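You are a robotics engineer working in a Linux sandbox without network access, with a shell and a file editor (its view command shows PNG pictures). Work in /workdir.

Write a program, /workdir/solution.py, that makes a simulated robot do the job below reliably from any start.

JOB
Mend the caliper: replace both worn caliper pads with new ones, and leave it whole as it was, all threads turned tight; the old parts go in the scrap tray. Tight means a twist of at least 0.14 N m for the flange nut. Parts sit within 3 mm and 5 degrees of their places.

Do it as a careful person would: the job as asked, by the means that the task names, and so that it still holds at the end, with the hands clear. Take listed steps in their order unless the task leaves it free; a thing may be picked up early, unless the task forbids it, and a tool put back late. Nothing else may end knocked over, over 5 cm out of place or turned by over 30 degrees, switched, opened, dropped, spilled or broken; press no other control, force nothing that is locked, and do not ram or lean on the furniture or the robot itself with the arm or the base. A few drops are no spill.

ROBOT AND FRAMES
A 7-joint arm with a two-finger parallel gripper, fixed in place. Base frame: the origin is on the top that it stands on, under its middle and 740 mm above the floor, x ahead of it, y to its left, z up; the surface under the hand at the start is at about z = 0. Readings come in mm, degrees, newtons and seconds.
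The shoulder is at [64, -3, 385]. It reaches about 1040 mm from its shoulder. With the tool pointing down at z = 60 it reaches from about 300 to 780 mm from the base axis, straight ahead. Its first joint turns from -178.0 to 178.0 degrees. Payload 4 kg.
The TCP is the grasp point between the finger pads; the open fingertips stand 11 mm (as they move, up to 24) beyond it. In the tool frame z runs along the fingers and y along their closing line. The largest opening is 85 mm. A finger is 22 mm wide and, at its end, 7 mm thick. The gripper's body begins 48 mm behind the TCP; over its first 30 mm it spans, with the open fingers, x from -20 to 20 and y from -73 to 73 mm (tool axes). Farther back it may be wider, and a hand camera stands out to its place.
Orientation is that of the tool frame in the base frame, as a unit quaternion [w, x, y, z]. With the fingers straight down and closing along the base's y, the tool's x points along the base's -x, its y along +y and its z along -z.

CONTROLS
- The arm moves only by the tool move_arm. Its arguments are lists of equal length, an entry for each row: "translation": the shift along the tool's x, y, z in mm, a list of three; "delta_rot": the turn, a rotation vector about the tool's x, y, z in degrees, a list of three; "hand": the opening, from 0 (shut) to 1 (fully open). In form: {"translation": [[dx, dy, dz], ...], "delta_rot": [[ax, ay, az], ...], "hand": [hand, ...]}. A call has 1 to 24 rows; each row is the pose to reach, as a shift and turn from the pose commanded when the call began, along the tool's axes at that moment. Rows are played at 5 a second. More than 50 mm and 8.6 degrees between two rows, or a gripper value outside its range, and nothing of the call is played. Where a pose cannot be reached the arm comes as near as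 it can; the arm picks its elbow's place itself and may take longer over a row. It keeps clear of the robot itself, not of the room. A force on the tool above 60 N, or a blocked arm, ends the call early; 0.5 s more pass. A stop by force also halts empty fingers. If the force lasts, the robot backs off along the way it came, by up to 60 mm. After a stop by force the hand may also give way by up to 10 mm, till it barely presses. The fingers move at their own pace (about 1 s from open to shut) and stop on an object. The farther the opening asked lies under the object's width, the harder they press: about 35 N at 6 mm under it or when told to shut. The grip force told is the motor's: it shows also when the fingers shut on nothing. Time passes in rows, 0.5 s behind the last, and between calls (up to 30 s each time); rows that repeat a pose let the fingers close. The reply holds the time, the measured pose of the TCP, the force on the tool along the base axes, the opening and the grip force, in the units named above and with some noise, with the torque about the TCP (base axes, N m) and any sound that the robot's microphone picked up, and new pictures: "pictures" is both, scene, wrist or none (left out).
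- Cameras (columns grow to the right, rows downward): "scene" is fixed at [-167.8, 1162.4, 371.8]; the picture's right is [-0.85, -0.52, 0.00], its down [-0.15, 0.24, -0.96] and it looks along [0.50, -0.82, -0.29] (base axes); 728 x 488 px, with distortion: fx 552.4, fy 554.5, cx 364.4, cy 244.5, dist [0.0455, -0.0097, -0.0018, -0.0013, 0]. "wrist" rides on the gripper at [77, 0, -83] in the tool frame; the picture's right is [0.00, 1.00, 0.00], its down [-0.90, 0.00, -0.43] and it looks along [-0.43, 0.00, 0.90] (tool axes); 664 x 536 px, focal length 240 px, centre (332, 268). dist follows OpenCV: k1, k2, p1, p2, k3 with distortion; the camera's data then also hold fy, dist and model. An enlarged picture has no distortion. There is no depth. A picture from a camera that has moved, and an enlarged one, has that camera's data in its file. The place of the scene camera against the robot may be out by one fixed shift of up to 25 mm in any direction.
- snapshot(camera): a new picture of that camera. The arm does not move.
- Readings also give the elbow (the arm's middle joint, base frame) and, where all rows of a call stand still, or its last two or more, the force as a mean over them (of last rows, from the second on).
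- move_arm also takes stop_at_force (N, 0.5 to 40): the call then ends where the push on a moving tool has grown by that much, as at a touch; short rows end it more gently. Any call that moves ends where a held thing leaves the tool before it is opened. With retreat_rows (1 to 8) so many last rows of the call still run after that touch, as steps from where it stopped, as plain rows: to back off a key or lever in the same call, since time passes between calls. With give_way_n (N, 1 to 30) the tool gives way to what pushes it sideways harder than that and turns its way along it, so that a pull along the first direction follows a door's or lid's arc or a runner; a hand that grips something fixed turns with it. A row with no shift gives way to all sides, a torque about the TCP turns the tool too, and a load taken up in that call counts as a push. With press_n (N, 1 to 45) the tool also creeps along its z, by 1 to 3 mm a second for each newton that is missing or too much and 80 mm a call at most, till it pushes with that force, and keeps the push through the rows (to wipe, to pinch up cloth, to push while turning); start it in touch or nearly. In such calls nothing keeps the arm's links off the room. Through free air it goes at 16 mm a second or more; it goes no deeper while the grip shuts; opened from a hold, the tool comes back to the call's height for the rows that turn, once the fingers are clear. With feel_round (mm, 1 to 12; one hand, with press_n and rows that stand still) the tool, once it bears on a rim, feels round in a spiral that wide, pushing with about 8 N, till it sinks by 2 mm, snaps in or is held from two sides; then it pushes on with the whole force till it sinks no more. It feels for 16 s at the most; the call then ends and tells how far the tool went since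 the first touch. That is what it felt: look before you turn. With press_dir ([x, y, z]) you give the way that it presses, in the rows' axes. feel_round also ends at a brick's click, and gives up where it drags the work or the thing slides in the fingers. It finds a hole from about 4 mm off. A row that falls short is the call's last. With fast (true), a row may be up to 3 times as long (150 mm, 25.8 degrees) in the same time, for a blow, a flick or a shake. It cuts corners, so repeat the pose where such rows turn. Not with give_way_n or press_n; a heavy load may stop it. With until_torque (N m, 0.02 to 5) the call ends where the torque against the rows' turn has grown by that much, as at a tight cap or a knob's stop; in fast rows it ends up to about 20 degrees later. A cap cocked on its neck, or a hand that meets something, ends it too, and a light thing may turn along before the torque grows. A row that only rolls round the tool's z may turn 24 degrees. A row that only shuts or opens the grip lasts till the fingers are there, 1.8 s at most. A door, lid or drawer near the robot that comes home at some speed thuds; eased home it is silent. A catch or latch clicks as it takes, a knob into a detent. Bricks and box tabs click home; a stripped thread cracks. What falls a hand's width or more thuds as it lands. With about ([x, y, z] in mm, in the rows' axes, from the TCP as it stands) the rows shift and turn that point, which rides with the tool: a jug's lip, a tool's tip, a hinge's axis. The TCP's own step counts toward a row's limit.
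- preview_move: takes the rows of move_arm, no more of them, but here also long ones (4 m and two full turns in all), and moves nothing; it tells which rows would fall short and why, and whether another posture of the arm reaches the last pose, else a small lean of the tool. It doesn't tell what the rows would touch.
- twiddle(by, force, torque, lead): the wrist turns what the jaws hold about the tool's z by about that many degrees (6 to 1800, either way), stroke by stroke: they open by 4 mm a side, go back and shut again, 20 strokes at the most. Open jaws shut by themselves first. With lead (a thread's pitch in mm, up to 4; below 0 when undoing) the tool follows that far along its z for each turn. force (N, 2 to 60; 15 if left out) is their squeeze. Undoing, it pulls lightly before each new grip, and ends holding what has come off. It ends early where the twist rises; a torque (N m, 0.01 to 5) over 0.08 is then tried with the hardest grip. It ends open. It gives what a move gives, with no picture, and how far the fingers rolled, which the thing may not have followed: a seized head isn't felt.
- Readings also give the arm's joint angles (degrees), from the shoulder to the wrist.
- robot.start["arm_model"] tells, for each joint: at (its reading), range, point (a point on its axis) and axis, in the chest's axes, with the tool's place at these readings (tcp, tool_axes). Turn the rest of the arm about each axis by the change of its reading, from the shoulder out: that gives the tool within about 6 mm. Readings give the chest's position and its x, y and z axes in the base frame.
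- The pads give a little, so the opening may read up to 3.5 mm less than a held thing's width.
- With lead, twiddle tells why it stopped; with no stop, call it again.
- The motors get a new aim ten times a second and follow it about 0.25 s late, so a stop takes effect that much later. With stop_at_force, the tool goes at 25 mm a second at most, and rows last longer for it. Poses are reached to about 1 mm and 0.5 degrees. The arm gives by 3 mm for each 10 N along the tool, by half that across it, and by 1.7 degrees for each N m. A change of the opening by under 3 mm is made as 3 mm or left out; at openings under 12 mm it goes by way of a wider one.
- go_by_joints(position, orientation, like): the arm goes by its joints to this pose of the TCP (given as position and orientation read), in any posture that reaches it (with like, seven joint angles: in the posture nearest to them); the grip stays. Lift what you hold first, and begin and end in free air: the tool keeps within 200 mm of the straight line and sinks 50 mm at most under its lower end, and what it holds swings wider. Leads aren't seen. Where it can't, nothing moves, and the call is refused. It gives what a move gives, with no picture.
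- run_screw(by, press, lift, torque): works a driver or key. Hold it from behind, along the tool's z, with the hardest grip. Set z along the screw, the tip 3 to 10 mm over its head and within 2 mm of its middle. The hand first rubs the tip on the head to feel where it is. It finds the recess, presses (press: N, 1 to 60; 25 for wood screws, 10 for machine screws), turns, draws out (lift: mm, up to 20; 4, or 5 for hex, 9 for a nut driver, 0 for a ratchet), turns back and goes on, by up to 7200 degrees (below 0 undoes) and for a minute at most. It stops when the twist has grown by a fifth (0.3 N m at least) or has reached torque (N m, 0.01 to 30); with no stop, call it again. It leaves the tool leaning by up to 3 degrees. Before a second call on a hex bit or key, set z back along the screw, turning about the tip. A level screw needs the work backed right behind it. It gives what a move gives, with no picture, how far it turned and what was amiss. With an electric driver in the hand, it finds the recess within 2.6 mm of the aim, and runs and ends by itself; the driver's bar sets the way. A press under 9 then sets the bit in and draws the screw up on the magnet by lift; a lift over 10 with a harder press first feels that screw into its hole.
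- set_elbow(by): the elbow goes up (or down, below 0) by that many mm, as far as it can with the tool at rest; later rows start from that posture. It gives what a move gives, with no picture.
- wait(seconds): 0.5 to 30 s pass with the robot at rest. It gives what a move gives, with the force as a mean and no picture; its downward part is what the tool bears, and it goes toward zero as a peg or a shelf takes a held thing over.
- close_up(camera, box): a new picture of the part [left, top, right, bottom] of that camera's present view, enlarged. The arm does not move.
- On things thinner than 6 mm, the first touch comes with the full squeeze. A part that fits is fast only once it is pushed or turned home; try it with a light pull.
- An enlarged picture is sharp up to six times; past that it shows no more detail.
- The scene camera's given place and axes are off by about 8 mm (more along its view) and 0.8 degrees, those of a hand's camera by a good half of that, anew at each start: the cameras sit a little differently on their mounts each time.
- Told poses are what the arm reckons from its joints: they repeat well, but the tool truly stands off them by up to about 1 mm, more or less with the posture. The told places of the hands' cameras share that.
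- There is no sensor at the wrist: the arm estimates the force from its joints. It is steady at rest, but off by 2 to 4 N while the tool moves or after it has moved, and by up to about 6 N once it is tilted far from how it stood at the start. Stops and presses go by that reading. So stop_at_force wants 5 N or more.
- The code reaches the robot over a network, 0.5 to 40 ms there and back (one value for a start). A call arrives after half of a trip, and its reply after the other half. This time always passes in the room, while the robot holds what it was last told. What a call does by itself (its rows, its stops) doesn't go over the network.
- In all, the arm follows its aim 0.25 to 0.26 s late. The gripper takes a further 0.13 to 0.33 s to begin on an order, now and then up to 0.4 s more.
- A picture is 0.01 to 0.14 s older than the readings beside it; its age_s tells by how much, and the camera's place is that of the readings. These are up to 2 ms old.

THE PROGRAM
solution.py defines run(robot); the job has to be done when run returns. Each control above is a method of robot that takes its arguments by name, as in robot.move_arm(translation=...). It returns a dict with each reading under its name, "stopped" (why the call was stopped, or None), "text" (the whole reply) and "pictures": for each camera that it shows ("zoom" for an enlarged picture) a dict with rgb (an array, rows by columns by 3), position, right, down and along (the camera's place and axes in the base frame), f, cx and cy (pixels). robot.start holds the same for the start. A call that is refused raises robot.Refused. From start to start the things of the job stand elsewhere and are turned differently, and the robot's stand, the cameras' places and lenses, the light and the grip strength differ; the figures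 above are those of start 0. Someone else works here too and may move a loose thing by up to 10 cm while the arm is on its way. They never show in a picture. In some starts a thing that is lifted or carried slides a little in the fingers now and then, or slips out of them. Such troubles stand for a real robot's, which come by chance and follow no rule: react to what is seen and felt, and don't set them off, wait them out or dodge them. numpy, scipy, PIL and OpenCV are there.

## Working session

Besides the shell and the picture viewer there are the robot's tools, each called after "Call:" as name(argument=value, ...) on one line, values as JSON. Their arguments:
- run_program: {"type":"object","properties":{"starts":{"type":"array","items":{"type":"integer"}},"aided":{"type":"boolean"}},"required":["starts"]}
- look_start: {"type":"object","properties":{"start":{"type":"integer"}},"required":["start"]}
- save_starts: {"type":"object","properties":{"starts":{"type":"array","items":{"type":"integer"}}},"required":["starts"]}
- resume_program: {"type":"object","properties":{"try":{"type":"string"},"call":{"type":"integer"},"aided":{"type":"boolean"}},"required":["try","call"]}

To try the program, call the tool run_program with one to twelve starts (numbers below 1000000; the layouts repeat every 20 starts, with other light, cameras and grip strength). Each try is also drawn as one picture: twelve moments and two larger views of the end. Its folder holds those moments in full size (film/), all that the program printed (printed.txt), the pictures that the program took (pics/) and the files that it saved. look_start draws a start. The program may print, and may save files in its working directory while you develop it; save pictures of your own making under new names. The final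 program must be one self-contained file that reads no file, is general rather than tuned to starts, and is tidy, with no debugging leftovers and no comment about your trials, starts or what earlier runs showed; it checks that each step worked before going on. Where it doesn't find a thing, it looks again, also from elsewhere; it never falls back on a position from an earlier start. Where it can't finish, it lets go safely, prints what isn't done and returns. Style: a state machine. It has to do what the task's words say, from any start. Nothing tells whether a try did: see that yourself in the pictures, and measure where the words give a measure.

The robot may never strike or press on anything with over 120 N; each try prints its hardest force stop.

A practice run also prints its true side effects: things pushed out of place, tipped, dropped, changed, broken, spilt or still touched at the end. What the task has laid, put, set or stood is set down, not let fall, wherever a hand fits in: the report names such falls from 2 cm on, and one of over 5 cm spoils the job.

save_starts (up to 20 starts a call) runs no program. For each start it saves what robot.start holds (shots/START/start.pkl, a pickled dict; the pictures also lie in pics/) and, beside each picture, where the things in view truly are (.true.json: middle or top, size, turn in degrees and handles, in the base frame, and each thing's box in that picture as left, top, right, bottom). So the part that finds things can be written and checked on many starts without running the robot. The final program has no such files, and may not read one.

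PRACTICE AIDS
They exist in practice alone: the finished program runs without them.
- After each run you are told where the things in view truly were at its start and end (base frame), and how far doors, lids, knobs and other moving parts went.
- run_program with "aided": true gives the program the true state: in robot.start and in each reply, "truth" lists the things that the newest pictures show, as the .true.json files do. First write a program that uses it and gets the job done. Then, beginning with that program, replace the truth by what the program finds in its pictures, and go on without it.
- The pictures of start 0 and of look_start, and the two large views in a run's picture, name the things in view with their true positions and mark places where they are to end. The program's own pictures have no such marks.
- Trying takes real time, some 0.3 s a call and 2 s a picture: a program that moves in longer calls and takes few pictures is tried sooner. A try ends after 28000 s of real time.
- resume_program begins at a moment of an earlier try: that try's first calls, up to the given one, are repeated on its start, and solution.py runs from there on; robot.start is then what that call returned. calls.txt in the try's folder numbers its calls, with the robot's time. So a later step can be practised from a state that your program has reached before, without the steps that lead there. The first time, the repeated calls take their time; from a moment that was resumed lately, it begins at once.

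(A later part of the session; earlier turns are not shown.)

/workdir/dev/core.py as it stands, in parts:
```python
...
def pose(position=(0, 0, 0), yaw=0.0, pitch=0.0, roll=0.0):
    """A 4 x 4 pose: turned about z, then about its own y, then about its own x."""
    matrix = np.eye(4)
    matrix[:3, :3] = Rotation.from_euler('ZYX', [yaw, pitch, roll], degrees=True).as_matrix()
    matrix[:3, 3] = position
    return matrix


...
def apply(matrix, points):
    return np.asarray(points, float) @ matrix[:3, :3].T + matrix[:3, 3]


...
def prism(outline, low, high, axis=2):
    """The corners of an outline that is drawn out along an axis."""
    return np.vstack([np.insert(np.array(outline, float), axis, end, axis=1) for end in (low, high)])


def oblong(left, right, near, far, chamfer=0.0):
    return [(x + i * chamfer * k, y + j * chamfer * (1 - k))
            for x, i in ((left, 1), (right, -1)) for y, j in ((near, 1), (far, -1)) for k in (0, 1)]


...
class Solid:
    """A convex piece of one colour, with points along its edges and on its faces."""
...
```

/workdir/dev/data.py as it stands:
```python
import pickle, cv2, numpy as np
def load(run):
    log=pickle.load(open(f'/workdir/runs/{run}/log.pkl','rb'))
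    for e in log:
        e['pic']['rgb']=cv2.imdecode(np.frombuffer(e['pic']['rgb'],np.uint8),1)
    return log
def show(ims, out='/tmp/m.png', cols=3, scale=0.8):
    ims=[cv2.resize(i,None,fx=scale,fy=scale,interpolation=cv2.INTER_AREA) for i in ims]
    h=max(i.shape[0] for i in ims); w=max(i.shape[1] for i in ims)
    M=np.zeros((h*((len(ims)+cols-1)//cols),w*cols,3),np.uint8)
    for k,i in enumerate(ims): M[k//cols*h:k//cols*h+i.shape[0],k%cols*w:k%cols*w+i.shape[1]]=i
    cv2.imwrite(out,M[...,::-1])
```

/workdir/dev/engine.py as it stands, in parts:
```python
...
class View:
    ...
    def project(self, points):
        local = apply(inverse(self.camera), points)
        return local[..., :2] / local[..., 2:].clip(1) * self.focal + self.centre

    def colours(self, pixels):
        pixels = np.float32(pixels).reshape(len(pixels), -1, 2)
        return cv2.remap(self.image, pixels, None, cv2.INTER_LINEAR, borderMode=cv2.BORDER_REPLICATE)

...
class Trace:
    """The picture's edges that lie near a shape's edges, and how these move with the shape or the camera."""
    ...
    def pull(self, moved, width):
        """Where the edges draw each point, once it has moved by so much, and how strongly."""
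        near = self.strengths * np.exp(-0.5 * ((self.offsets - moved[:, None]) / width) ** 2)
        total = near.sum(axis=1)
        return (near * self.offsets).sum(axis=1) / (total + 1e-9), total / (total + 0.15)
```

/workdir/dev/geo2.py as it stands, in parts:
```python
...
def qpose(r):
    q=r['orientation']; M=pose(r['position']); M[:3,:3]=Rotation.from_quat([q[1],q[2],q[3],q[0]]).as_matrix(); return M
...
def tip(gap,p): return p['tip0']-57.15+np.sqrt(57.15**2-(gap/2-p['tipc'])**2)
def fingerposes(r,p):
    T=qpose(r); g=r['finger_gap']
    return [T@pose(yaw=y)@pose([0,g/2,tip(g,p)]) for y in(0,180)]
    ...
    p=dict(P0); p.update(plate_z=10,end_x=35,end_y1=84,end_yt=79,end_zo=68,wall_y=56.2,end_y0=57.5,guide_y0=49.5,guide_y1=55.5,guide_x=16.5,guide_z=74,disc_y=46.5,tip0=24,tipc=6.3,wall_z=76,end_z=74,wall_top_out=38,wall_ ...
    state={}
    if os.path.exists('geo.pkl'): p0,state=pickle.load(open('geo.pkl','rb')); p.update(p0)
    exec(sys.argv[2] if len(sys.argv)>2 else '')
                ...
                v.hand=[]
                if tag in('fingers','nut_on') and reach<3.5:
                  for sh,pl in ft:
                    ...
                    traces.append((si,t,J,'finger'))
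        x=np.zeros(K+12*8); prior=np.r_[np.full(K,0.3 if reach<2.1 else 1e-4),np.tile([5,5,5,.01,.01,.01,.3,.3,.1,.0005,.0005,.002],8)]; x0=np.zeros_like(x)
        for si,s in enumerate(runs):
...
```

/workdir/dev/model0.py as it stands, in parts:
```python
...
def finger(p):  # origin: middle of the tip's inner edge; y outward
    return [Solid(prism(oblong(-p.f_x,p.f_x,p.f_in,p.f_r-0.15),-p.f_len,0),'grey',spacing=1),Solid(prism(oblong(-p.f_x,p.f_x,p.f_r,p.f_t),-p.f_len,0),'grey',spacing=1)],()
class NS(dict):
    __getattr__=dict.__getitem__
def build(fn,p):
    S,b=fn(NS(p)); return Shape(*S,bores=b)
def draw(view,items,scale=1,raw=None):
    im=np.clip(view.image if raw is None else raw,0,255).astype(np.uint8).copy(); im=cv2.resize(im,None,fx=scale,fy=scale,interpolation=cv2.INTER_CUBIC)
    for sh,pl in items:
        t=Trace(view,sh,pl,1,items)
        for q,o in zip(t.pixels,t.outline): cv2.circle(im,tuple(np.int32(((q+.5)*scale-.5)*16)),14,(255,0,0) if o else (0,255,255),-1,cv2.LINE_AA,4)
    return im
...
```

View /tmp/m.png

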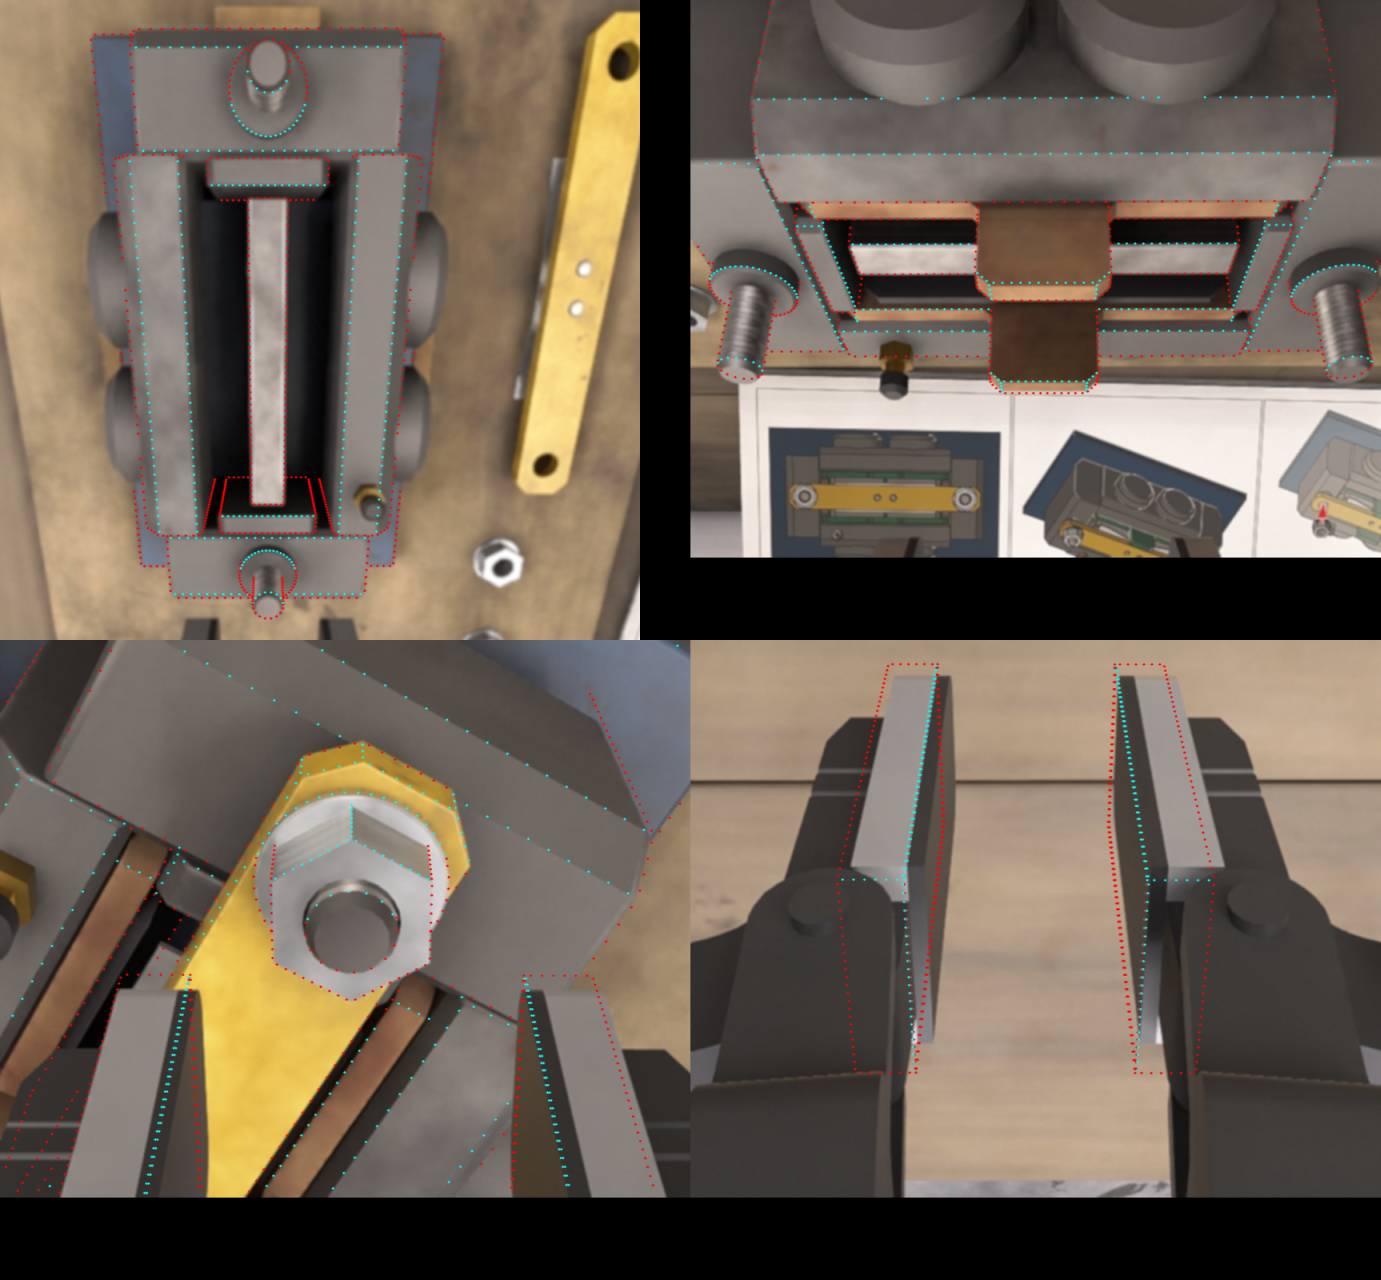

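```bash
cd /workdir/dev; python3 - <<'EOF'
s=open('geo2.py').read()
s=s.replace("if tag in('fingers','nut_on') and reach<3.5:","if tag in('fingers','nut_on') and USEF:").replace("    state={}\n","    state={}; USEF=False\n")
open('geo2.py','w').write(s)
EOF
python3 geo2.py "(1.5,1,1,0.7)" "p.update(ret_z0=79.5,stud_t=4.3,stud_z=101,stud_r=4.9)" | tail -9
cat > geo4.py <<'EOF'
from geo2 import *
p,state=pickle.load(open('geo.pkl','rb'))
ims=[]
for s in(3,5,8):
  L=load(f'009_start{s}'); m=state[s]['mount']
  for i in(6,4):
    v=View(L[i]['pic'],m); T=qpose(L[i]['reply']); g=L[i]['reply']['finger_gap']
    row=[]
    for sg in(-1,1):
        ys,zs=np.meshgrid(sg*g/2+(np.arange(-3,11,.1) if sg>0 else np.arange(-11,3,.1)),np.arange(28,-20,-.1))
        im=v.colours(v.project(apply(T,np.stack([np.full_like(ys,11),ys,zs],-1)))).clip(0,255).astype(np.uint8)
        for y in(0,2,7): im[::4,int((y+3)*10) if sg>0 else int((11-y)*10)]=(255,0,0)
        for z in(24,21,-14): im[int((28-z)*10),::4]=(255,0,0)
        row.append(im)
    ims.append(np.hstack(row)); print(s,i,g)
show(ims,cols=6,scale=1)
EOF
python3 geo4.py
```

```text
{'plate_x': 59.7, 'plate_y': 99.7, 'plate_z': 9.9, 'wall_in': 23.2, 'wall_top_in': 24.8, 'wall_top_out': 38.1, 'wall_out': 44.0, 'wall_z': 74.4, 'wall_y': 56.6, 'wall_zo': 66.3, 'wall_zi': 70.4, 'end_x': 35.6, 'end_y0': 57.6, 'end_y1': 86.0, 'end_z': 74.2, 'boss_r': 10.1, 'boss_z': 79.5, 'stud_r': 4.9, 'stud_z': 101.2, 'stud_t': 4.1, 'stud_y': 70, 'disc_x': 5.8, 'disc_y': 46.7, 'disc_z': 69.9, 'guide_x': 16.8, 'guide_y0': 49.5, 'guide_y1': 55.9, 'guide_z': 73.8, 'ret_x': 11.1, 'ret_y': 83.0, 'ret_c': 5.1, 'ret_z0': 80.9, 'ret_z1': 87, 'ret_hole': 5.2, 'fl_r': 11.2, 'fl_h': 1.5, 'hex_r': 9.9, 'nut_h': 11.3, 'nut_hole': 5.0, 'pad_y': 55.0, 'pad_h': 44.4, 'pad_t':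 3.1, 'pad_c': 3.9, 'pad_cb': 3.0, 'tab_y': 14.0, 'tab_h': 66.3, 'tab_c': 3.0, 'lin_y': 48, 'lin_z0': 2, 'lin_z1': 44, 'lin_t': 13.5, 'pad_x': 20.5, 'pad_z': 28, 'f_x': 11.9, 'f_t': 6.3, 'f_len': 38.0, 'f_in': 0.4, 'tip85': 11.0, 'tip50': 21.0, 'tip20': 24.0, 'f_r': 0.6, 'end_yt': 80.1, 'end_zo': 66.2, 'tip0': 23.0, 'tipc': 7.4}
1 [-0.86 -0.71 -4.15] [-0.41  0.2  -0.01] [0.23 0.95 0.01] [-0.    0.01 -0.14]
2 [-0.83  0.8   1.21] [-0.19 -0.11 -0.17] [ 0.62 -0.04 -0.07] [-0.01  0.01  0.03]
3 [-0.9   3.71 -3.27] [ 0.3  -0.08 -0.05] [ 0.32 -0.56  0.02] [-0.    0.   -0.03]
4 [ 5.25  0.75 -5.11] [0.15 0.02 0.27] [0.26 0.67 0.01] [-0.01  0.01 -0.  ]
5 [4.8  4.77 4.38] [0.35 0.21 0.61] [1.05 0.16 0.04] [-0.    0.01 -0.05]
6 [ 0.67 -1.78 -2.4 ] [ 0.22  0.17 -0.17] [ 1.37 -0.18 -0.05] [ 0.01  0.01 -0.07]
7 [2.72 1.59 0.91] [0.14 0.27 0.26] [-0.23 -0.72  0.09] [ 0.   -0.    0.02]
8 [  2.47  -1.77 -13.15] [ 0.   -0.04  0.14] [1.27 0.52 0.04] [0.   0.01 0.05]
3 6 20.4
3 4 50.4
5 6 20.4
5 4 50.4
8 6 20.3
8 4 50.5
```

View /tmp/m.png

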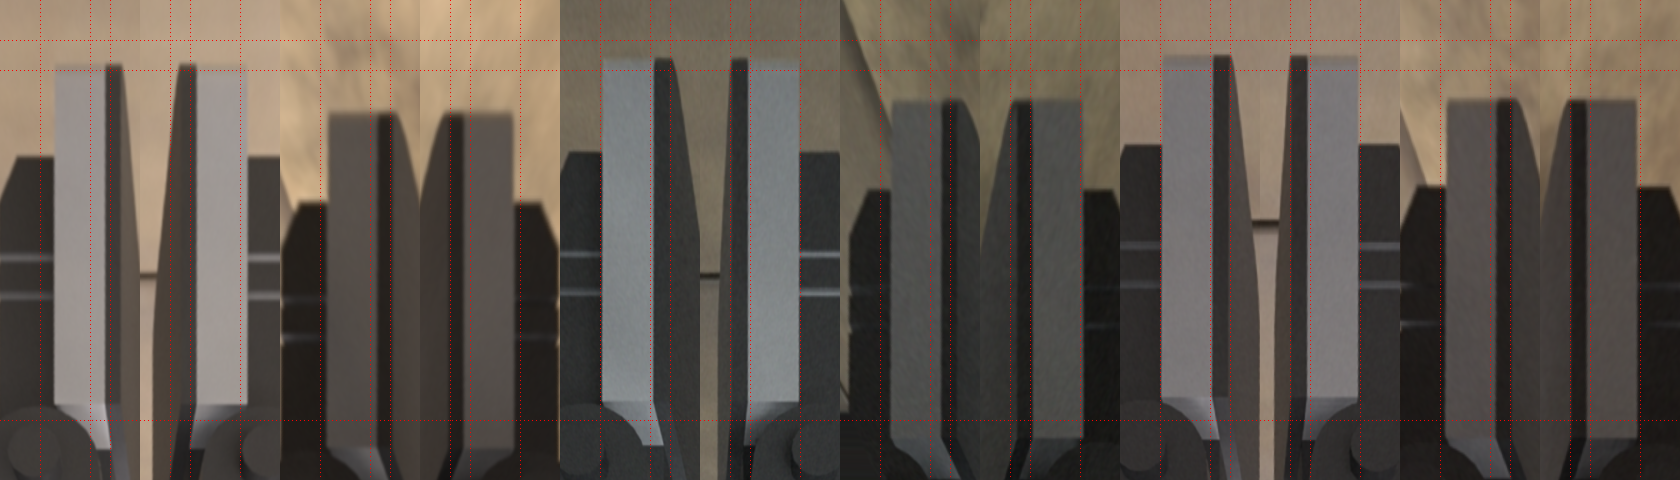

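```bash
cd /workdir/dev; python3 geo2.py "(3,3,2.2,2,1.5,1,1,0.7,0.7)" "USEF=True; p.update(f_x=11,f_len=34.2,tip0=22.3,tipc=3,f_in=-0.1,f_r=1.6,f_t=6.7)" | tail -10; python3 geo4.py >/dev/null; cp /tmp/m.png /tmp/m2.png
cat > geo5.py <<'EOF'
from geo2 import *
p,state=pickle.load(open('geo.pkl','rb')); fi=build(finger,p); ims=[]
for s,i in((3,6),(3,2),(5,4),(8,9)):
    L=load(f'009_start{s}'); ims.append(draw(View(L[i]['pic'],state[s]['mount']),[(fi,f) for f in fingerposes(L[i]['reply'],p)],1))
show(ims,cols=2,scale=1)
EOF
python3 geo5.py
```

```text
0.7 {'caliper': (0.39, 0.12), 'retainer': (0.45, 0.13), 'nut': (0.4, 0.13), 'worn': (0.36, 0.13), 'finger': (0.23, 0.14)}
{'plate_x': 59.7, 'plate_y': 99.7, 'plate_z': 9.9, 'wall_in': 23.2, 'wall_top_in': 24.8, 'wall_top_out': 38.1, 'wall_out': 44.0, 'wall_z': 74.4, 'wall_y': 56.6, 'wall_zo': 66.3, 'wall_zi': 70.1, 'end_x': 35.6, 'end_y0': 57.6, 'end_y1': 86.0, 'end_z': 74.2, 'boss_r': 10.1, 'boss_z': 79.5, 'stud_r': 4.9, 'stud_z': 99.7, 'stud_t': 5.0, 'stud_y': 70, 'disc_x': 5.8, 'disc_y': 46.7, 'disc_z': 69.9, 'guide_x': 16.8, 'guide_y0': 49.5, 'guide_y1': 55.9, 'guide_z': 73.8, 'ret_x': 11.2, 'ret_y': 83.0, 'ret_c': 5.1, 'ret_z0': 81.2, 'ret_z1': 87, 'ret_hole': 5.2, 'fl_r': 11.2, 'fl_h': 1.5, 'hex_r': 9.9, 'nut_h': 11.3, 'nut_hole': 5.0, 'pad_y': 55.0, 'pad_h': 44.4, 'pad_t': 3.1, 'pad_c': 3.9, 'pad_cb': 3.0, 'tab_y': 14.0, 'tab_h': 66.3, 'tab_c': 3.0, 'lin_y': 48, 'lin_z0': 2, 'lin_z1': 44, 'lin_t': 13.5, 'pad_x': 20.5, 'pad_z': 28, 'f_x': 11.1, 'f_t': 6.5, 'f_len': 35.3, 'f_in': 0.1, 'tip85': 11.0, 'tip50': 21.0, 'tip20': 24.0, 'f_r': 1.1, 'end_yt': 80.1, 'end_zo': 66.2, 'tip0': 22.0, 'tipc': 5.8}
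1 [-0.67 -0.73 -4.15] [-0.42  0.15 -0.03] [0.23 0.95 0.01] [-0.    0.01 -0.14]
2 [-1.02  0.77  1.29] [-0.19 -0.06 -0.17] [ 0.63 -0.05 -0.08] [-0.02  0.01  0.04]
3 [-0.65  3.69 -3.27] [ 0.29 -0.14 -0.08] [ 0.32 -0.55  0.02] [-0.    0.   -0.02]
4 [ 5.34  0.77 -5.13] [ 0.15 -0.    0.26] [0.26 0.67 0.03] [-0.01  0.01  0.  ]
5 [4.91 4.71 4.44] [0.34 0.18 0.58] [1.05 0.16 0.01] [-0.    0.01 -0.04]
6 [ 0.81 -2.16 -2.43] [ 0.12  0.14 -0.2 ] [ 1.36 -0.19 -0.11] [ 0.01  0.01 -0.05]
7 [2.63 1.55 0.89] [0.13 0.29 0.27] [-0.23 -0.72  0.1 ] [-0.   -0.    0.02]
8 [  2.64  -1.65 -13.14] [ 0.03 -0.08  0.11] [1.28 0.52 0.07] [0.   0.01 0.06]
```

View /tmp/m.png

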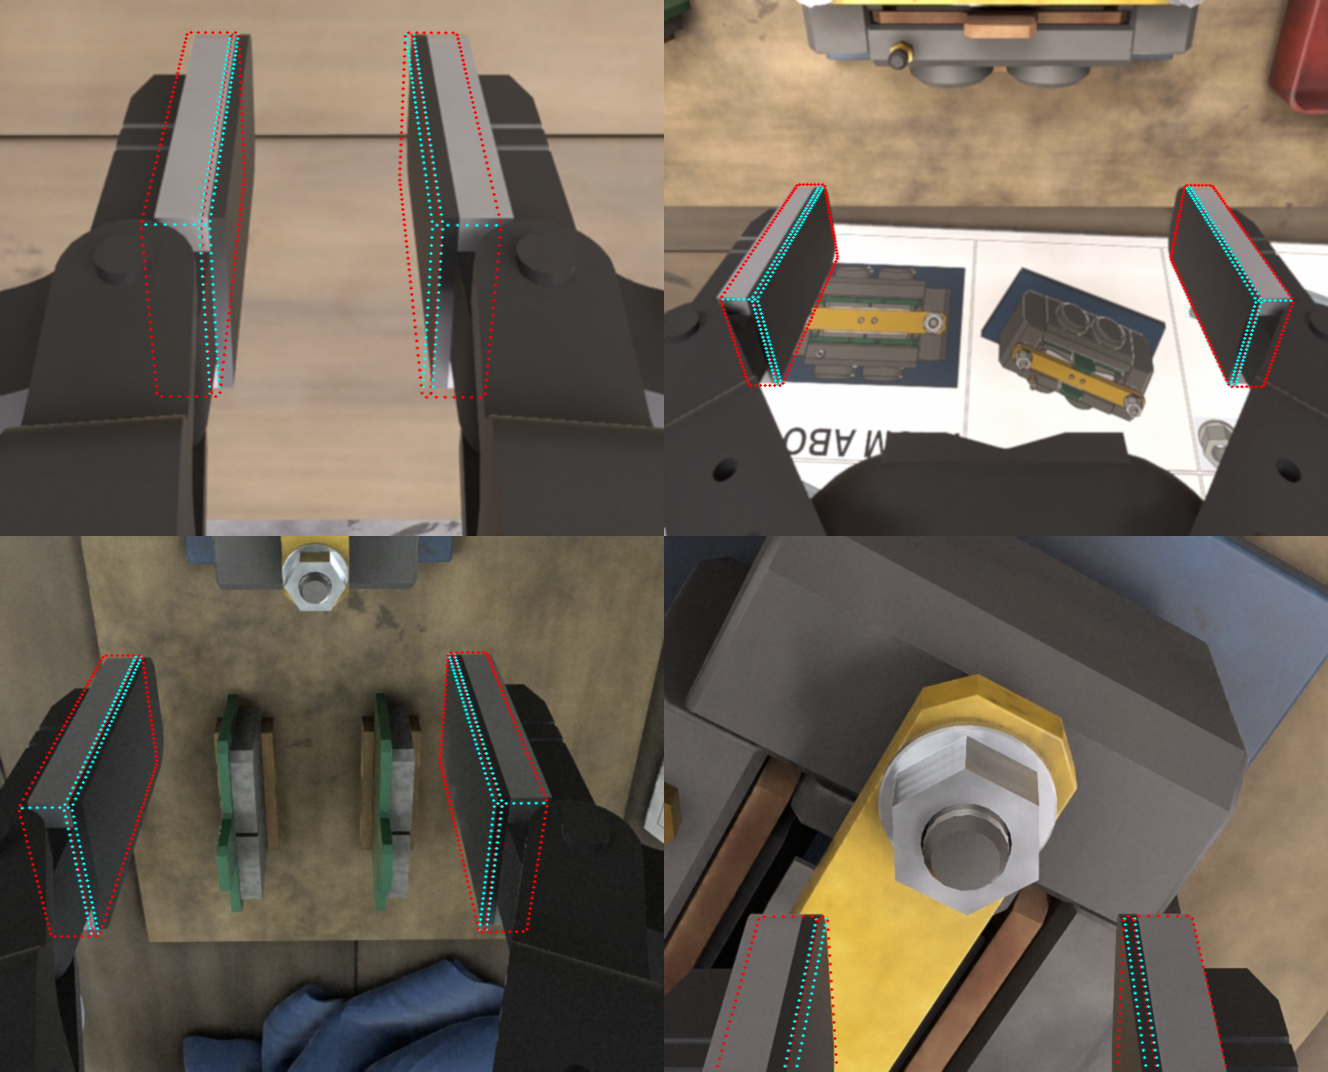

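```bash
cd /workdir/dev; sed -i "s/if tag in('fingers','nut_on') and USEF:/if tag=='fingers' and e['reply']['finger_gap']>84 and USEF:/; s/\[5,5,5,.01,.01,.01,.3,.3,.1,.0005,.0005,.002\]/[5,5,5,.01,.01,.01,1,1,0.5,.0005,.0005,.002]/" geo2.py
python3 geo2.py "(1.5,1.5,1,1,0.7,0.7)" "USEF=True; p.update(f_x=11,f_len=35,tip0=22.3,tipc=5.8,f_in=0,f_r=1.5,f_t=6.6,stud_t=4.2,stud_z=101.1)" | tail -10 | cut -c1-1100; python3 -c "
from geo2 import *
p,state=pickle.load(open('geo.pkl','rb')); print(tip(85.3,p),{k:round(v,2) for k,v in p.items() if k[:2]=='f_'})
fi=build(finger,p); ims=[]
for s,i in((3,2),(5,8),(8,2),(6,8)):
    L=load(f'009_start{s}'); print(L[i]['reply']['finger_gap'],L[0]['reply']['finger_gap']); ims.append(draw(View(L[i]['pic'],state[s]['mount']),[(fi,f) for f in fingerposes(L[i]['reply'],p)],2)[340:820,40:1290])
show(ims,cols=1,scale=0.8)"
```

```text
0.7 {'caliper': (0.38, 0.12), 'retainer': (0.44, 0.13), 'nut': (0.38, 0.13), 'worn': (0.36, 0.13), 'finger': (0.29, 0.13)}
{'plate_x': 59.7, 'plate_y': 99.7, 'plate_z': 9.8, 'wall_in': 23.2, 'wall_top_in': 24.8, 'wall_top_out': 38.1, 'wall_out': 44.0, 'wall_z': 74.3, 'wall_y': 56.6, 'wall_zo': 66.2, 'wall_zi': 70.0, 'end_x': 35.6, 'end_y0': 57.6, 'end_y1': 86.0, 'end_z': 74.1, 'boss_r': 10.1, 'boss_z': 79.4, 'stud_r': 4.9, 'stud_z': 101.1, 'stud_t': 4.1, 'stud_y': 70, 'disc_x': 5.8, 'disc_y': 46.7, 'disc_z': 69.7, 'guide_x': 16.8, 'guide_y0': 49.5, 'guide_y1': 55.9, 'guide_z': 73.7, 'ret_x': 11.2, 'ret_y': 83.0, 'ret_c': 5.1, 'ret_z0': 81.2, 'ret_z1': 87, 'ret_hole': 5.2, 'fl_r': 11.2, 'fl_h': 1.4, 'hex_r': 9.9, 'nut_h': 11.1, 'nut_hole': 5.0, 'pad_y': 55.0, 'pad_h': 44.3, 'pad_t': 3.1, 'pad_c': 3.9, 'pad_cb': 3.0, 'tab_y': 14.0, 'tab_h': 66.2, 'tab_c': 3.0, 'lin_y': 48, 'lin_z0': 2, 'lin_z1': 44, 'lin_t': 13.5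, 'pad_x': 20.5, 'pad_z': 28, 'f_x': 12.1, 'f_t': 5.7, 'f_len': 37.7, 'f_in': 0.6, 'tip85': 11.0, 'tip50': 21.0, 'tip20': 24.0, 'f_r': 0.6, 'end_yt': 80.1, 'end_zo': 66.0, 'tip0': 23.5, 'tipc': 6.8}
1 [-0.86 -0.95 -4.09] [-0.46  0.2  -0.02] [0.23 0.96 0.03] [ 0.    0.01 -0.13]
2 [-0.52  0.67  1.31] [-0.2  -0.18 -0.22] [ 0.64 -0.04 -0.08] [-0.02  0.    0.05]
3 [-0.18  4.14 -3.29] [ 0.39 -0.24 -0.17] [ 0.31 -0.56  0.33] [-0.    0.    0.02]
4 [ 4.97  1.29 -5.24] [0.26 0.08 0.32] [0.27 0.68 0.46] [-0.    0.   -0.01]
5 [5.01 4.72 4.34] [0.33 0.16 0.56] [1.06 0.17 0.19] [ 0.   -0.   -0.03]
6 [ 0.74 -2.65 -2.37] [ 0.03  0.15 -0.18] [ 1.42 -0.21 -0.3 ] [ 0.    0.   -0.05]
7 [3.65 1.96 0.68] [0.2  0.08 0.04] [-0.25 -0.74  0.6 ] [-0.    0.01  0.15]
8 [  2.7   -1.68 -13.09] [ 0.03 -0.09  0.1 ] [1.31 0.53 0.19] [ 0.   -0.    0.07]
10.863737839230843 {'f_x': 12.14, 'f_t': 5.73, 'f_len': 37.67, 'f_in': 0.58, 'f_r': 0.64}
85.2 85.2
85.2 85.2
85.3 85.3
85.1 85.1
```

View /tmp/m.png

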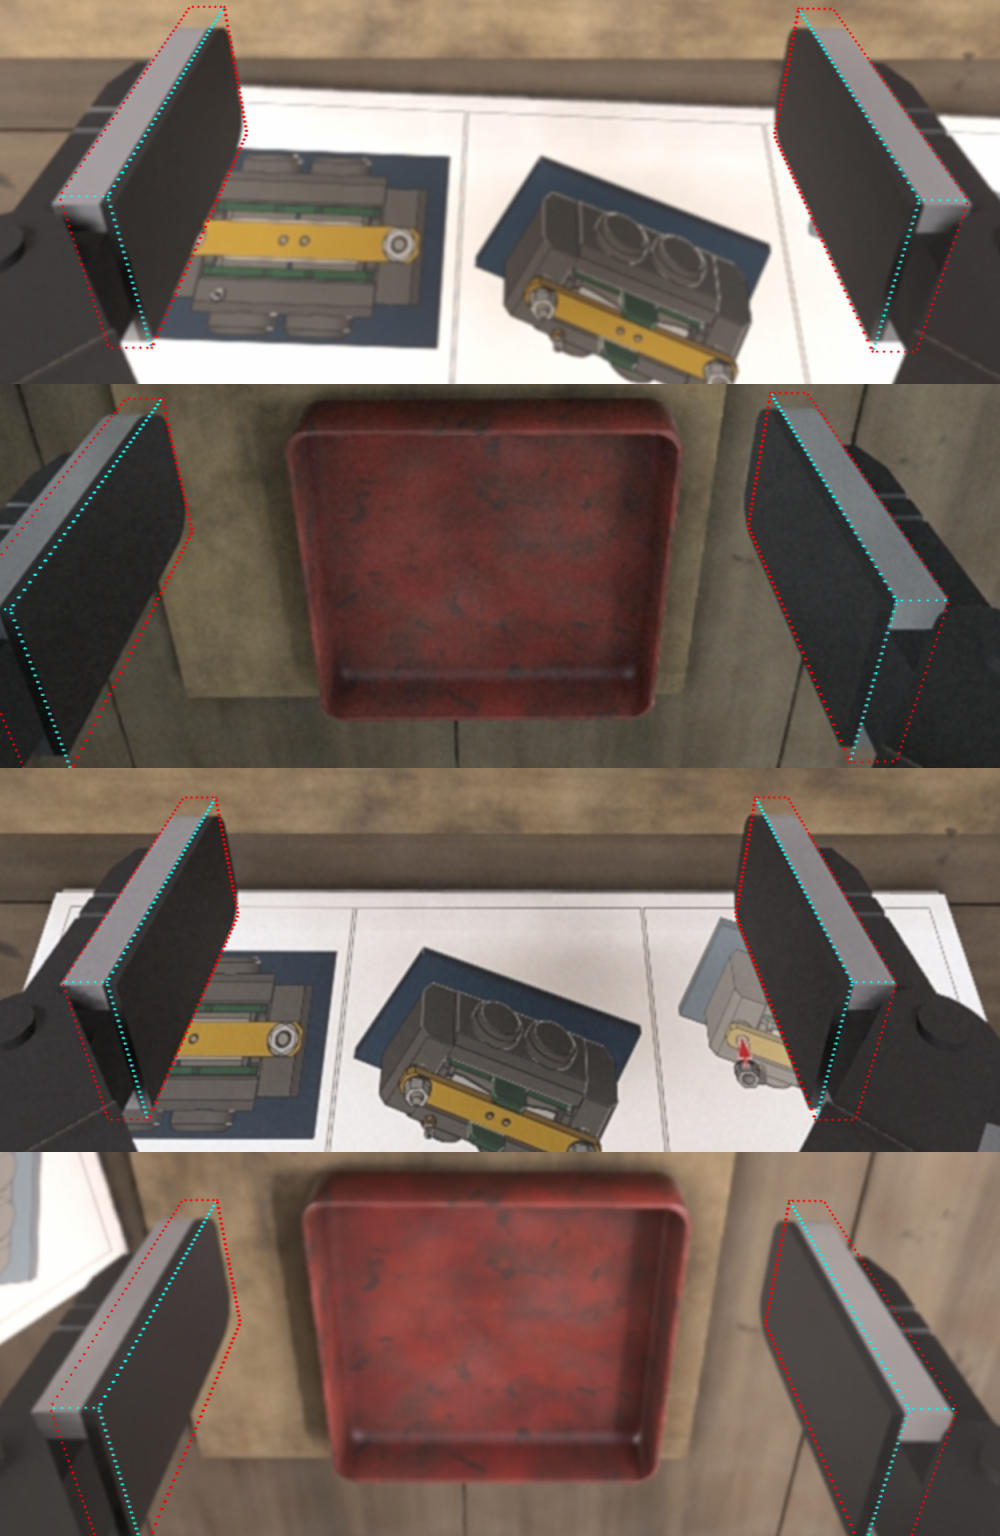

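```bash
cd /workdir/dev; python3 geo2.py "(1.5,1,1,0.7)" "" | tail -8 >/dev/null; python3 - <<'EOF'
s=open('model0.py').read()
a=s.index("    return [Solid(prism(oblong(-p.f_x"); b=s.index("class NS")
s=s[:a]+"    o=oblong(-p.f_x,p.f_x,-p.f_len,0,p.f_c)\n    return [Solid(prism(o,p.f_in,p.f_r-0.15,1),'grey',spacing=1),Solid(prism(o,p.f_r,p.f_t,1),'grey',spacing=1)],()\n"+s[b:]
open('model0.py','w').write(s)
EOF
cat > geo6.py <<'EOF'
from geo2 import *
p,state=pickle.load(open('geo.pkl','rb'))
p.update(f_x=11,f_len=37.5,tip0=24,tipc=6.3,f_in=0,f_r=1.6,f_t=6.6,f_c=1.6); fi=build(finger,p); ims=[]
for s in range(1,9):
    L=load(f'009_start{s}'); out=[]
    for e in L:
        if e['tag'] not in('fingers','nut_on'): continue
        v=View(e['pic'],state[s]['mount']); T=qpose(e['reply']); loc=[inverse(T)@f for f in fingerposes(e['reply'],p)]
        best=[]
        for y0 in(-1.5,-.7,0,.7,1.5):
            off=np.array([0,y0,0.])
            for reach in(1.5,1,.7):
                tr=[(Trace(v,fi,T@pose(off)@l,reach),l) for l in loc]; x=np.zeros(3)
                for width in np.geomspace(reach/2,reach/5,5):
                    H=np.diag([30,1,1.]); g=-np.diag([30,0,0])@off; sc=0
                    for t,l in tr:
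                        J=t.across@l[:3,:3].T; d,w=t.pull(J@x,width); H+=J.T@(J*w[:,None]); g+=J.T@(w*d); sc+=w.sum()
                    x=np.linalg.solve(H,g)
                off=off+x
            best.append((sc,off))
        sc,off=max(best,key=lambda b:b[0]); out.append(f"{e['reply']['finger_gap']:.0f}:{off[0]:+.1f},{off[1]:+.1f},{off[2]:+.1f}")
    print(s,'  '.join(out))
EOF
python3 geo6.py
```

```text
1 85:+0.2,+0.8,-0.3  50:+0.3,-0.0,+0.7  20:-0.1,-0.6,-0.6  85:-0.4,-0.3,-0.1  28:-0.1,-0.2,-0.1  27:-0.0,-0.4,-0.6
2 85:-0.4,+0.9,-0.6  50:+0.1,+1.1,-0.1  20:+0.1,-0.3,-0.4  85:-0.1,-0.3,-0.6  28:-0.0,-0.7,-0.3  27:-0.0,-0.7,-0.5
3 85:+0.2,-0.7,-0.2  50:-0.2,+0.0,+0.4  20:+0.0,+1.0,-0.2  85:-0.1,+0.8,+1.1  28:+0.1,+0.3,-0.5  27:+0.1,+0.1,-0.2
4 85:-0.3,+0.8,+0.1  50:+0.3,+0.6,+0.0  20:+0.1,-0.4,-0.6  85:-0.4,-0.4,+0.1  28:+0.0,-0.6,-0.6  27:-0.0,-0.4,-1.2
5 85:-0.1,-0.2,-0.0  50:-0.0,+0.7,+0.6  20:+0.1,+0.1,-0.2  85:+0.4,-0.9,+0.1  28:+0.1,-0.4,-0.3  27:+0.1,-0.8,-0.9
6 85:-0.3,+0.1,-0.4  50:+0.0,+0.9,-0.1  20:+0.1,-0.1,-0.2  85:+0.1,-1.3,-0.5  28:+0.1,-1.0,-0.5  27:+0.1,-0.8,-1.4
7 85:-0.1,-0.9,-0.5  50:-0.3,+0.3,+0.1  20:+0.0,+1.1,-0.8  85:+0.5,-0.3,-0.2  28:-0.0,+0.0,-0.3  27:+0.1,+0.0,-0.6
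8 85:-0.2,-0.3,+0.4  50:-0.0,+0.1,+0.8  20:+0.1,-0.0,+0.1  85:+0.4,-0.7,-0.0  28:+0.0,-0.3,-0.0  27:+0.1,-0.7,-0.2
```

```bash
cd /workdir/dev; cat > geo7.py <<'EOF'
from geo2 import *
for s in(1,3,6):
    L=load(f'009_start{s}'); print(s)
    for e in [L[i] for i in(0,1,3,5,7,9,10,11,18,19,29,34)]:
        T=qpose(e['reply']); v=View(e['pic']); m=inverse(T)@v.told
        print(' ',e['tag'],np.round(m[:3,3],2),np.round(Rotation.from_matrix(m[:3,:3]).as_euler('ZYX',degrees=True),2), 'world',np.round(v.told[:3,3]-apply(T,[77,0,-83]),1))
EOF
python3 geo7.py
```

```text
1
  survey [ 76.77   0.7  -83.65] [ 90.05   0.04 -25.52] world [0.2 0.7 0.6]
  cal [ 76.9   0.7 -83.8] [ 90.    -0.01 -25.5 ] world [0.1 0.7 0.8]
  cal [ 77.67  -0.1  -83.46] [ 90.07   0.01 -25.53] world [-0.1  0.7  0.5]
  cal [ 76.97  -0.57 -83.65] [ 90.01  -0.1  -25.54] world [-0.   0.6  0.6]
  cal [ 75.84  -0.12 -83.59] [ 90.13  -0.02 -25.44] world [0.1 1.2 0.6]
  nut_on [ 76.4   -0.15 -83.95] [ 90.08   0.02 -25.59] world [-0.2  0.6  0.9]
  nut_up [ 76.32  -0.3  -83.49] [ 89.94   0.03 -25.5 ] world [0.3 0.7 0.5]
  nut_low [ 77.84  -0.06 -83.68] [ 90.06   0.   -25.55] world [-0.1  0.8  0.7]
  tray [ 77.66   0.   -83.72] [ 90.03  -0.05 -25.41] world [0.  0.7 0.7]
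  worn_in [ 76.21   0.6  -83.14] [ 89.97  -0.01 -25.5 ] world [0.5 0.6 0.6]
  new_rack [ 77.36   0.1  -84.12] [ 90.04  -0.05 -25.39] world [0.1 0.4 1.1]
  new_rack [ 76.2    0.34 -83.9 ] [ 90.06   0.01 -25.52] world [-0.3  0.8  0.9]
3
  survey [ 76.83  -0.67 -83.85] [ 90.05   0.03 -25.52] world [ 0.2 -0.7  0.9]
  cal [ 77.2  -0.6 -83.7] [ 90.03  -0.02 -25.62] world [-0.2 -0.6  0.7]
  cal [ 76.24  -0.18 -83.68] [ 89.97   0.11 -25.46] world [-0.2 -0.8  0.7]
  cal [ 76.77   0.93 -83.41] [ 89.97   0.07 -25.4 ] world [-0.2 -0.9  0.4]
  cal [ 77.48   0.14 -83.81] [ 90.    -0.08 -25.43] world [-0.1 -0.5  0.8]
  nut_on [ 77.23   0.52 -83.61] [ 89.99  -0.12 -25.42] world [-0.3 -0.5  0.6]
  nut_up [ 77.28   0.17 -83.64] [ 90.03  -0.05 -25.42] world [-0.1 -0.3  0.6]
  nut_low [ 75.85  -0.18 -83.62] [ 90.02   0.06 -25.44] world [-0.2 -1.1  0.6]
  tray [ 76.18   0.03 -83.61] [ 90.1    0.08 -25.58] world [ 0.  -0.8  0.6]
  worn_in [ 76.56  -0.41 -83.72] [ 90.09  -0.14 -25.48] world [-0.2 -0.4  0.8]
  new_rack [ 76.15  -0.33 -83.62] [ 89.95   0.1  -25.48] world [-0.3 -0.9  0.6]
  new_rack [ 77.6    0.12 -83.9 ] [ 89.92  -0.15 -25.45] world [-0.1 -0.6  0.9]
6
  survey [ 76.17  -0.07 -83.75] [ 90.     0.16 -25.6 ] world [ 0.8 -0.1  0.7]
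  cal [ 75.9   -0.12 -83.8 ] [ 90.08   0.17 -25.54] world [ 1.1 -0.1  0.8]
  cal [ 76.76   0.63 -84.17] [ 89.98   0.11 -25.38] world [ 0.6 -0.2  1.2]
  cal [ 77.87   0.19 -84.04] [ 90.04  -0.14 -25.4 ] world [ 0.9 -0.2  1. ]
  cal [ 76.75  -1.   -84.02] [ 90.12  -0.03 -25.5 ] world [1.  0.3 1. ]
  nut_on [ 77.51  -0.86 -83.5 ] [ 90.02  -0.1  -25.53] world [ 1.  -0.   0.5]
  nut_up [ 77.25  -0.87 -83.87] [ 90.1   -0.05 -25.52] world [ 0.9 -0.1  0.9]
  nut_low [ 76.78   0.86 -83.71] [ 90.04   0.04 -25.35] world [ 0.9 -0.2  0.7]
  tray [ 76.93   1.12 -83.58] [ 90.05   0.02 -25.45] world [ 1.1 -0.1  0.6]
  worn_in [ 75.31  -0.3  -83.01] [ 90.04   0.05 -25.43] world [ 1.2 -0.3  1.1]
  new_rack [ 76.92   0.85 -83.69] [ 89.98   0.02 -25.47] world [ 0.8 -0.1  0.7]
  new_rack [ 77.06  -0.82 -83.82] [ 89.95  -0.1  -25.65] world [ 0.8 -0.1  0.8]
```

```bash
cd /workdir/dev; python3 - <<'EOF'
s=open('data.py').read()
s=s.replace("    return log\n","""        if fix:
            pic=e['pic']; A=np.column_stack([pic[k] for k in('right','down','along')]); c,s_=np.cos(np.radians(25.5)),np.sin(np.radians(25.5))
            M=np.array([[0,1,0],[-c,0,-s_],[-s_,0,c]]).T
            pic['told']=pic['position']; pic['position']=np.array(e['reply']['position'])+A@M.T@[77,0,-83.7]
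    return log
""").replace("def load(run):","def load(run,fix=True):")
open('data.py','w').write(s)
EOF
python3 -c "
from data import *
np.set_printoptions(suppress=True,linewidth=200)
for s in (1,6):
  L=load(f'009_start{s}'); d=np.array([e['pic']['told']-e['pic']['position'] for e in L]); print(d.mean(0).round(2),d.std(0).round(2))
"
python3 geo2.py "(2,1.5,1,1,0.7)" "p.update(f_x=11,f_len=37.5,tip0=24,tipc=6.3,f_in=0,f_r=1.6,f_t=6.6,f_c=1.6,stud_t=4.2,stud_z=101.1)" | tail -10 | cut -c1-1100; python3 geo6.py
```

```text
[ 0.06  0.71 -0.03] [0.26 0.23 0.19]
[ 1.02 -0.03  0.1 ] [0.21 0.2  0.21]
0.7 {'caliper': (0.39, 0.12), 'retainer': (0.45, 0.13), 'nut': (0.4, 0.13), 'worn': (0.29, 0.15)}
{'plate_x': 59.7, 'plate_y': 99.8, 'plate_z': 9.6, 'wall_in': 23.2, 'wall_top_in': 24.9, 'wall_top_out': 38.1, 'wall_out': 44.1, 'wall_z': 73.9, 'wall_y': 56.7, 'wall_zo': 65.9, 'wall_zi': 69.6, 'end_x': 35.6, 'end_y0': 57.6, 'end_y1': 86.0, 'end_z': 73.9, 'boss_r': 10.1, 'boss_z': 79.1, 'stud_r': 4.9, 'stud_z': 101.0, 'stud_t': 4.1, 'stud_y': 70, 'disc_x': 5.8, 'disc_y': 46.8, 'disc_z': 69.4, 'guide_x': 16.8, 'guide_y0': 49.5, 'guide_y1': 55.9, 'guide_z': 73.6, 'ret_x': 11.1, 'ret_y': 83.0, 'ret_c': 5.1, 'ret_z0': 80.7, 'ret_z1': 87, 'ret_hole': 5.2, 'fl_r': 11.1, 'fl_h': 1.5, 'hex_r': 9.9, 'nut_h': 11.1, 'nut_hole': 5.0, 'pad_y': 55.2, 'pad_h': 43.5, 'pad_t': 2.9, 'pad_c': 3.8, 'pad_cb': 3.0, 'tab_y': 14.1, 'tab_h': 65.5, 'tab_c': 3.0, 'lin_y': 48, 'lin_z0': 2, 'lin_z1': 44, 'lin_t': 13.5, 'pad_x': 20.5, 'pad_z': 28, 'f_x': 11.0, 'f_t': 6.6, 'f_len': 37.5, 'f_in': 0.0, 'tip85': 11.0, 'tip50': 21.0, 'tip20': 24.0, 'f_r': 1.6, 'end_yt': 80.1, 'end_zo': 66.0, 'tip0': 24.0, 'tipc': 6.3, 'f_c': 1.6}
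1 [-0.92 -0.81 -3.73] [-0.41  0.22 -0.2 ] [ 0.2   0.12 -0.26] [-0.    0.    0.03]
2 [-0.73  0.59  1.6 ] [-0.19 -0.14 -0.21] [-0.26 -0.38 -0.72] [-0.01 -0.    0.06]
3 [-1.06  3.69 -2.99] [ 0.32 -0.03 -0.03] [ 0.35  0.14 -0.06] [-0.   -0.   -0.02]
4 [ 5.7   0.84 -5.01] [ 0.13 -0.1   0.25] [-0.3   0.01  0.06] [-0.   -0.   -0.03]
5 [5.1  4.64 4.72] [0.34 0.18 0.58] [0.42 0.24 0.01] [ 0.   -0.   -0.03]
6 [ 0.62 -1.78 -1.97] [ 0.26  0.17 -0.19] [ 0.3  -0.12 -0.58] [ 0.   -0.01 -0.08]
7 [2.87 1.84 0.28] [0.11 0.26 0.18] [-0.6   0.19  0.76] [-0.    0.    0.09]
8 [  2.66  -1.77 -10.07] [ 0.03 -0.04  0.12] [ 0.73  0.69 -0.13] [ 0.01 -0.01  0.06]
1 85:+0.2,+0.2,+0.3  50:-0.0,+0.2,+0.9  20:-0.1,+0.2,-0.1  85:+0.3,+0.2,+0.2  28:+0.0,+0.2,-0.6  27:+0.1,+0.1,-0.8
2 85:+0.1,+0.4,-0.0  50:-0.0,+0.4,+0.5  20:+0.0,+0.4,-0.7  85:+0.1,+0.4,-0.1  28:+0.0,+0.4,-1.1  27:-0.0,+0.4,-0.8
3 85:+0.2,-0.1,+0.2  50:+0.1,-0.1,+0.6  20:-0.0,-0.1,-0.4  85:+0.2,-0.1,+0.2  28:+0.1,-0.1,-0.7  27:+0.1,-0.1,-0.9
4 85:+0.1,+0.4,+0.1  50:+0.1,+0.4,+0.3  20:-0.0,+0.4,-0.6  85:+0.1,+0.4,+0.2  28:+0.1,+0.4,-0.9  27:+0.0,+0.4,-0.9
5 85:+0.3,+0.0,+0.2  50:+0.2,-0.0,+0.5  20:+0.0,-0.0,-0.1  85:+0.3,-0.0,+0.3  28:+0.1,+0.0,-0.6  27:+0.0,-0.0,-0.6
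6 85:+0.1,-0.1,+0.1  50:-0.1,+0.0,+0.6  20:-0.1,+0.0,-0.2  85:-0.0,-0.1,+0.2  28:-0.0,-0.0,-1.1  27:+0.0,-0.0,-1.3
7 85:+0.3,+0.2,-0.8  50:+0.1,+0.2,-0.3  20:+0.0,+0.2,-1.1  85:+0.2,+0.2,-0.5  28:+0.1,+0.2,-1.8  27:+0.1,+0.2,-1.5
8 85:+0.3,-0.1,+0.7  50:+0.1,-0.1,+1.1  20:+0.0,-0.2,+0.0  85:+0.4,-0.2,+0.4  28:+0.1,-0.1,-0.5  27:+0.1,-0.2,-0.4
```

```bash
cd /workdir/dev; sed -i "s/if tag=='fingers' and e\['reply'\]\['finger_gap'\]>84 and USEF:/if tag=='fingers' and USEF:/" geo2.py
python3 geo2.py "(1.2,1,0.7,0.7,0.6)" "USEF=True" | tail -10 | cut -c1-1100; python3 -c "
from geo2 import *
p,state=pickle.load(open('geo.pkl','rb')); print([round(tip(g,p),2) for g in(0,5,17,28,50,85.3)],{k:round(v,2) for k,v in p.items() if k[:2]=='f_' or 'tip' in k})"
cat > col2.py <<'EOF'
from geo2 import *
p,state=pickle.load(open('geo.pkl','rb'))
import matplotlib
EOF
python3 col2.py 2>&1 | tail -1
```

```text
0.6 {'caliper': (0.36, 0.11), 'retainer': (0.39, 0.12), 'nut': (0.36, 0.11), 'worn': (0.33, 0.12), 'finger': (0.47, 0.09)}
{'plate_x': 59.8, 'plate_y': 99.9, 'plate_z': 9.0, 'wall_in': 23.2, 'wall_top_in': 24.8, 'wall_top_out': 38.1, 'wall_out': 44.1, 'wall_z': 73.9, 'wall_y': 56.6, 'wall_zo': 65.8, 'wall_zi': 69.6, 'end_x': 35.6, 'end_y0': 57.5, 'end_y1': 85.9, 'end_z': 73.8, 'boss_r': 10.1, 'boss_z': 79.0, 'stud_r': 4.9, 'stud_z': 100.9, 'stud_t': 4.1, 'stud_y': 70, 'disc_x': 5.8, 'disc_y': 46.7, 'disc_z': 69.3, 'guide_x': 16.7, 'guide_y0': 49.4, 'guide_y1': 55.8, 'guide_z': 73.5, 'ret_x': 11.1, 'ret_y': 82.9, 'ret_c': 5.1, 'ret_z0': 80.5, 'ret_z1': 87, 'ret_hole': 5.2, 'fl_r': 11.1, 'fl_h': 1.4, 'hex_r': 9.9, 'nut_h': 10.9, 'nut_hole': 5.0, 'pad_y': 55.0, 'pad_h': 43.8, 'pad_t': 3.1, 'pad_c': 3.9, 'pad_cb': 3.0, 'tab_y': 14.0, 'tab_h': 65.9, 'tab_c': 3.0, 'lin_y': 48, 'lin_z0':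 2, 'lin_z1': 44, 'lin_t': 13.5, 'pad_x': 20.5, 'pad_z': 28, 'f_x': 10.9, 'f_t': 6.7, 'f_len': 36.9, 'f_in': -0.0, 'tip85': 11.0, 'tip50': 21.0, 'tip20': 24.0, 'f_r': 1.6, 'end_yt': 80.0, 'end_zo': 65.7, 'tip0': 24.3, 'tipc': 5.8, 'f_c': 2.5}
1 [-1.22 -0.48 -3.54] [-0.32  0.3  -0.16] [ 0.23  0.13 -0.08] [-0.    0.    0.02]
2 [-1.43  0.63  1.91] [-0.15  0.06 -0.09] [-0.24 -0.34 -0.64] [-0.01  0.    0.05]
3 [-0.9   4.01 -2.79] [ 0.4  -0.07 -0.05] [0.35 0.14 0.14] [-0.   -0.   -0.02]
4 [ 5.1   1.02 -4.8 ] [0.19 0.04 0.32] [-0.29 -0.01  0.2 ] [-0.    0.   -0.04]
5 [5.09 5.21 4.89] [0.48 0.18 0.57] [0.42 0.24 0.3 ] [ 0.   -0.   -0.02]
6 [ 0.55 -1.85 -1.77] [ 0.26  0.19 -0.2 ] [ 0.31 -0.12 -0.54] [ 0.   -0.   -0.05]
7 [2.57 1.8  1.37] [0.21 0.32 0.23] [-0.59  0.18 -0.06] [-0.   -0.    0.07]
8 [ 2.96 -1.18 -9.99] [ 0.16 -0.12  0.1 ] [0.73 0.7  0.2 ] [ 0.01 -0.01  0.05]
[24.0, 24.2, 24.23, 23.69, 20.96, 10.79] {'f_x': 10.93, 'f_t': 6.67, 'f_len': 36.91, 'f_in': -0.02, 'tip85': 11.0, 'tip50': 21.0, 'tip20': 24.0, 'f_r': 1.6, 'tip0': 24.29, 'tipc': 5.76, 'f_c': 2.54}
ModuleNotFoundError: No module named 'matplotlib'
```

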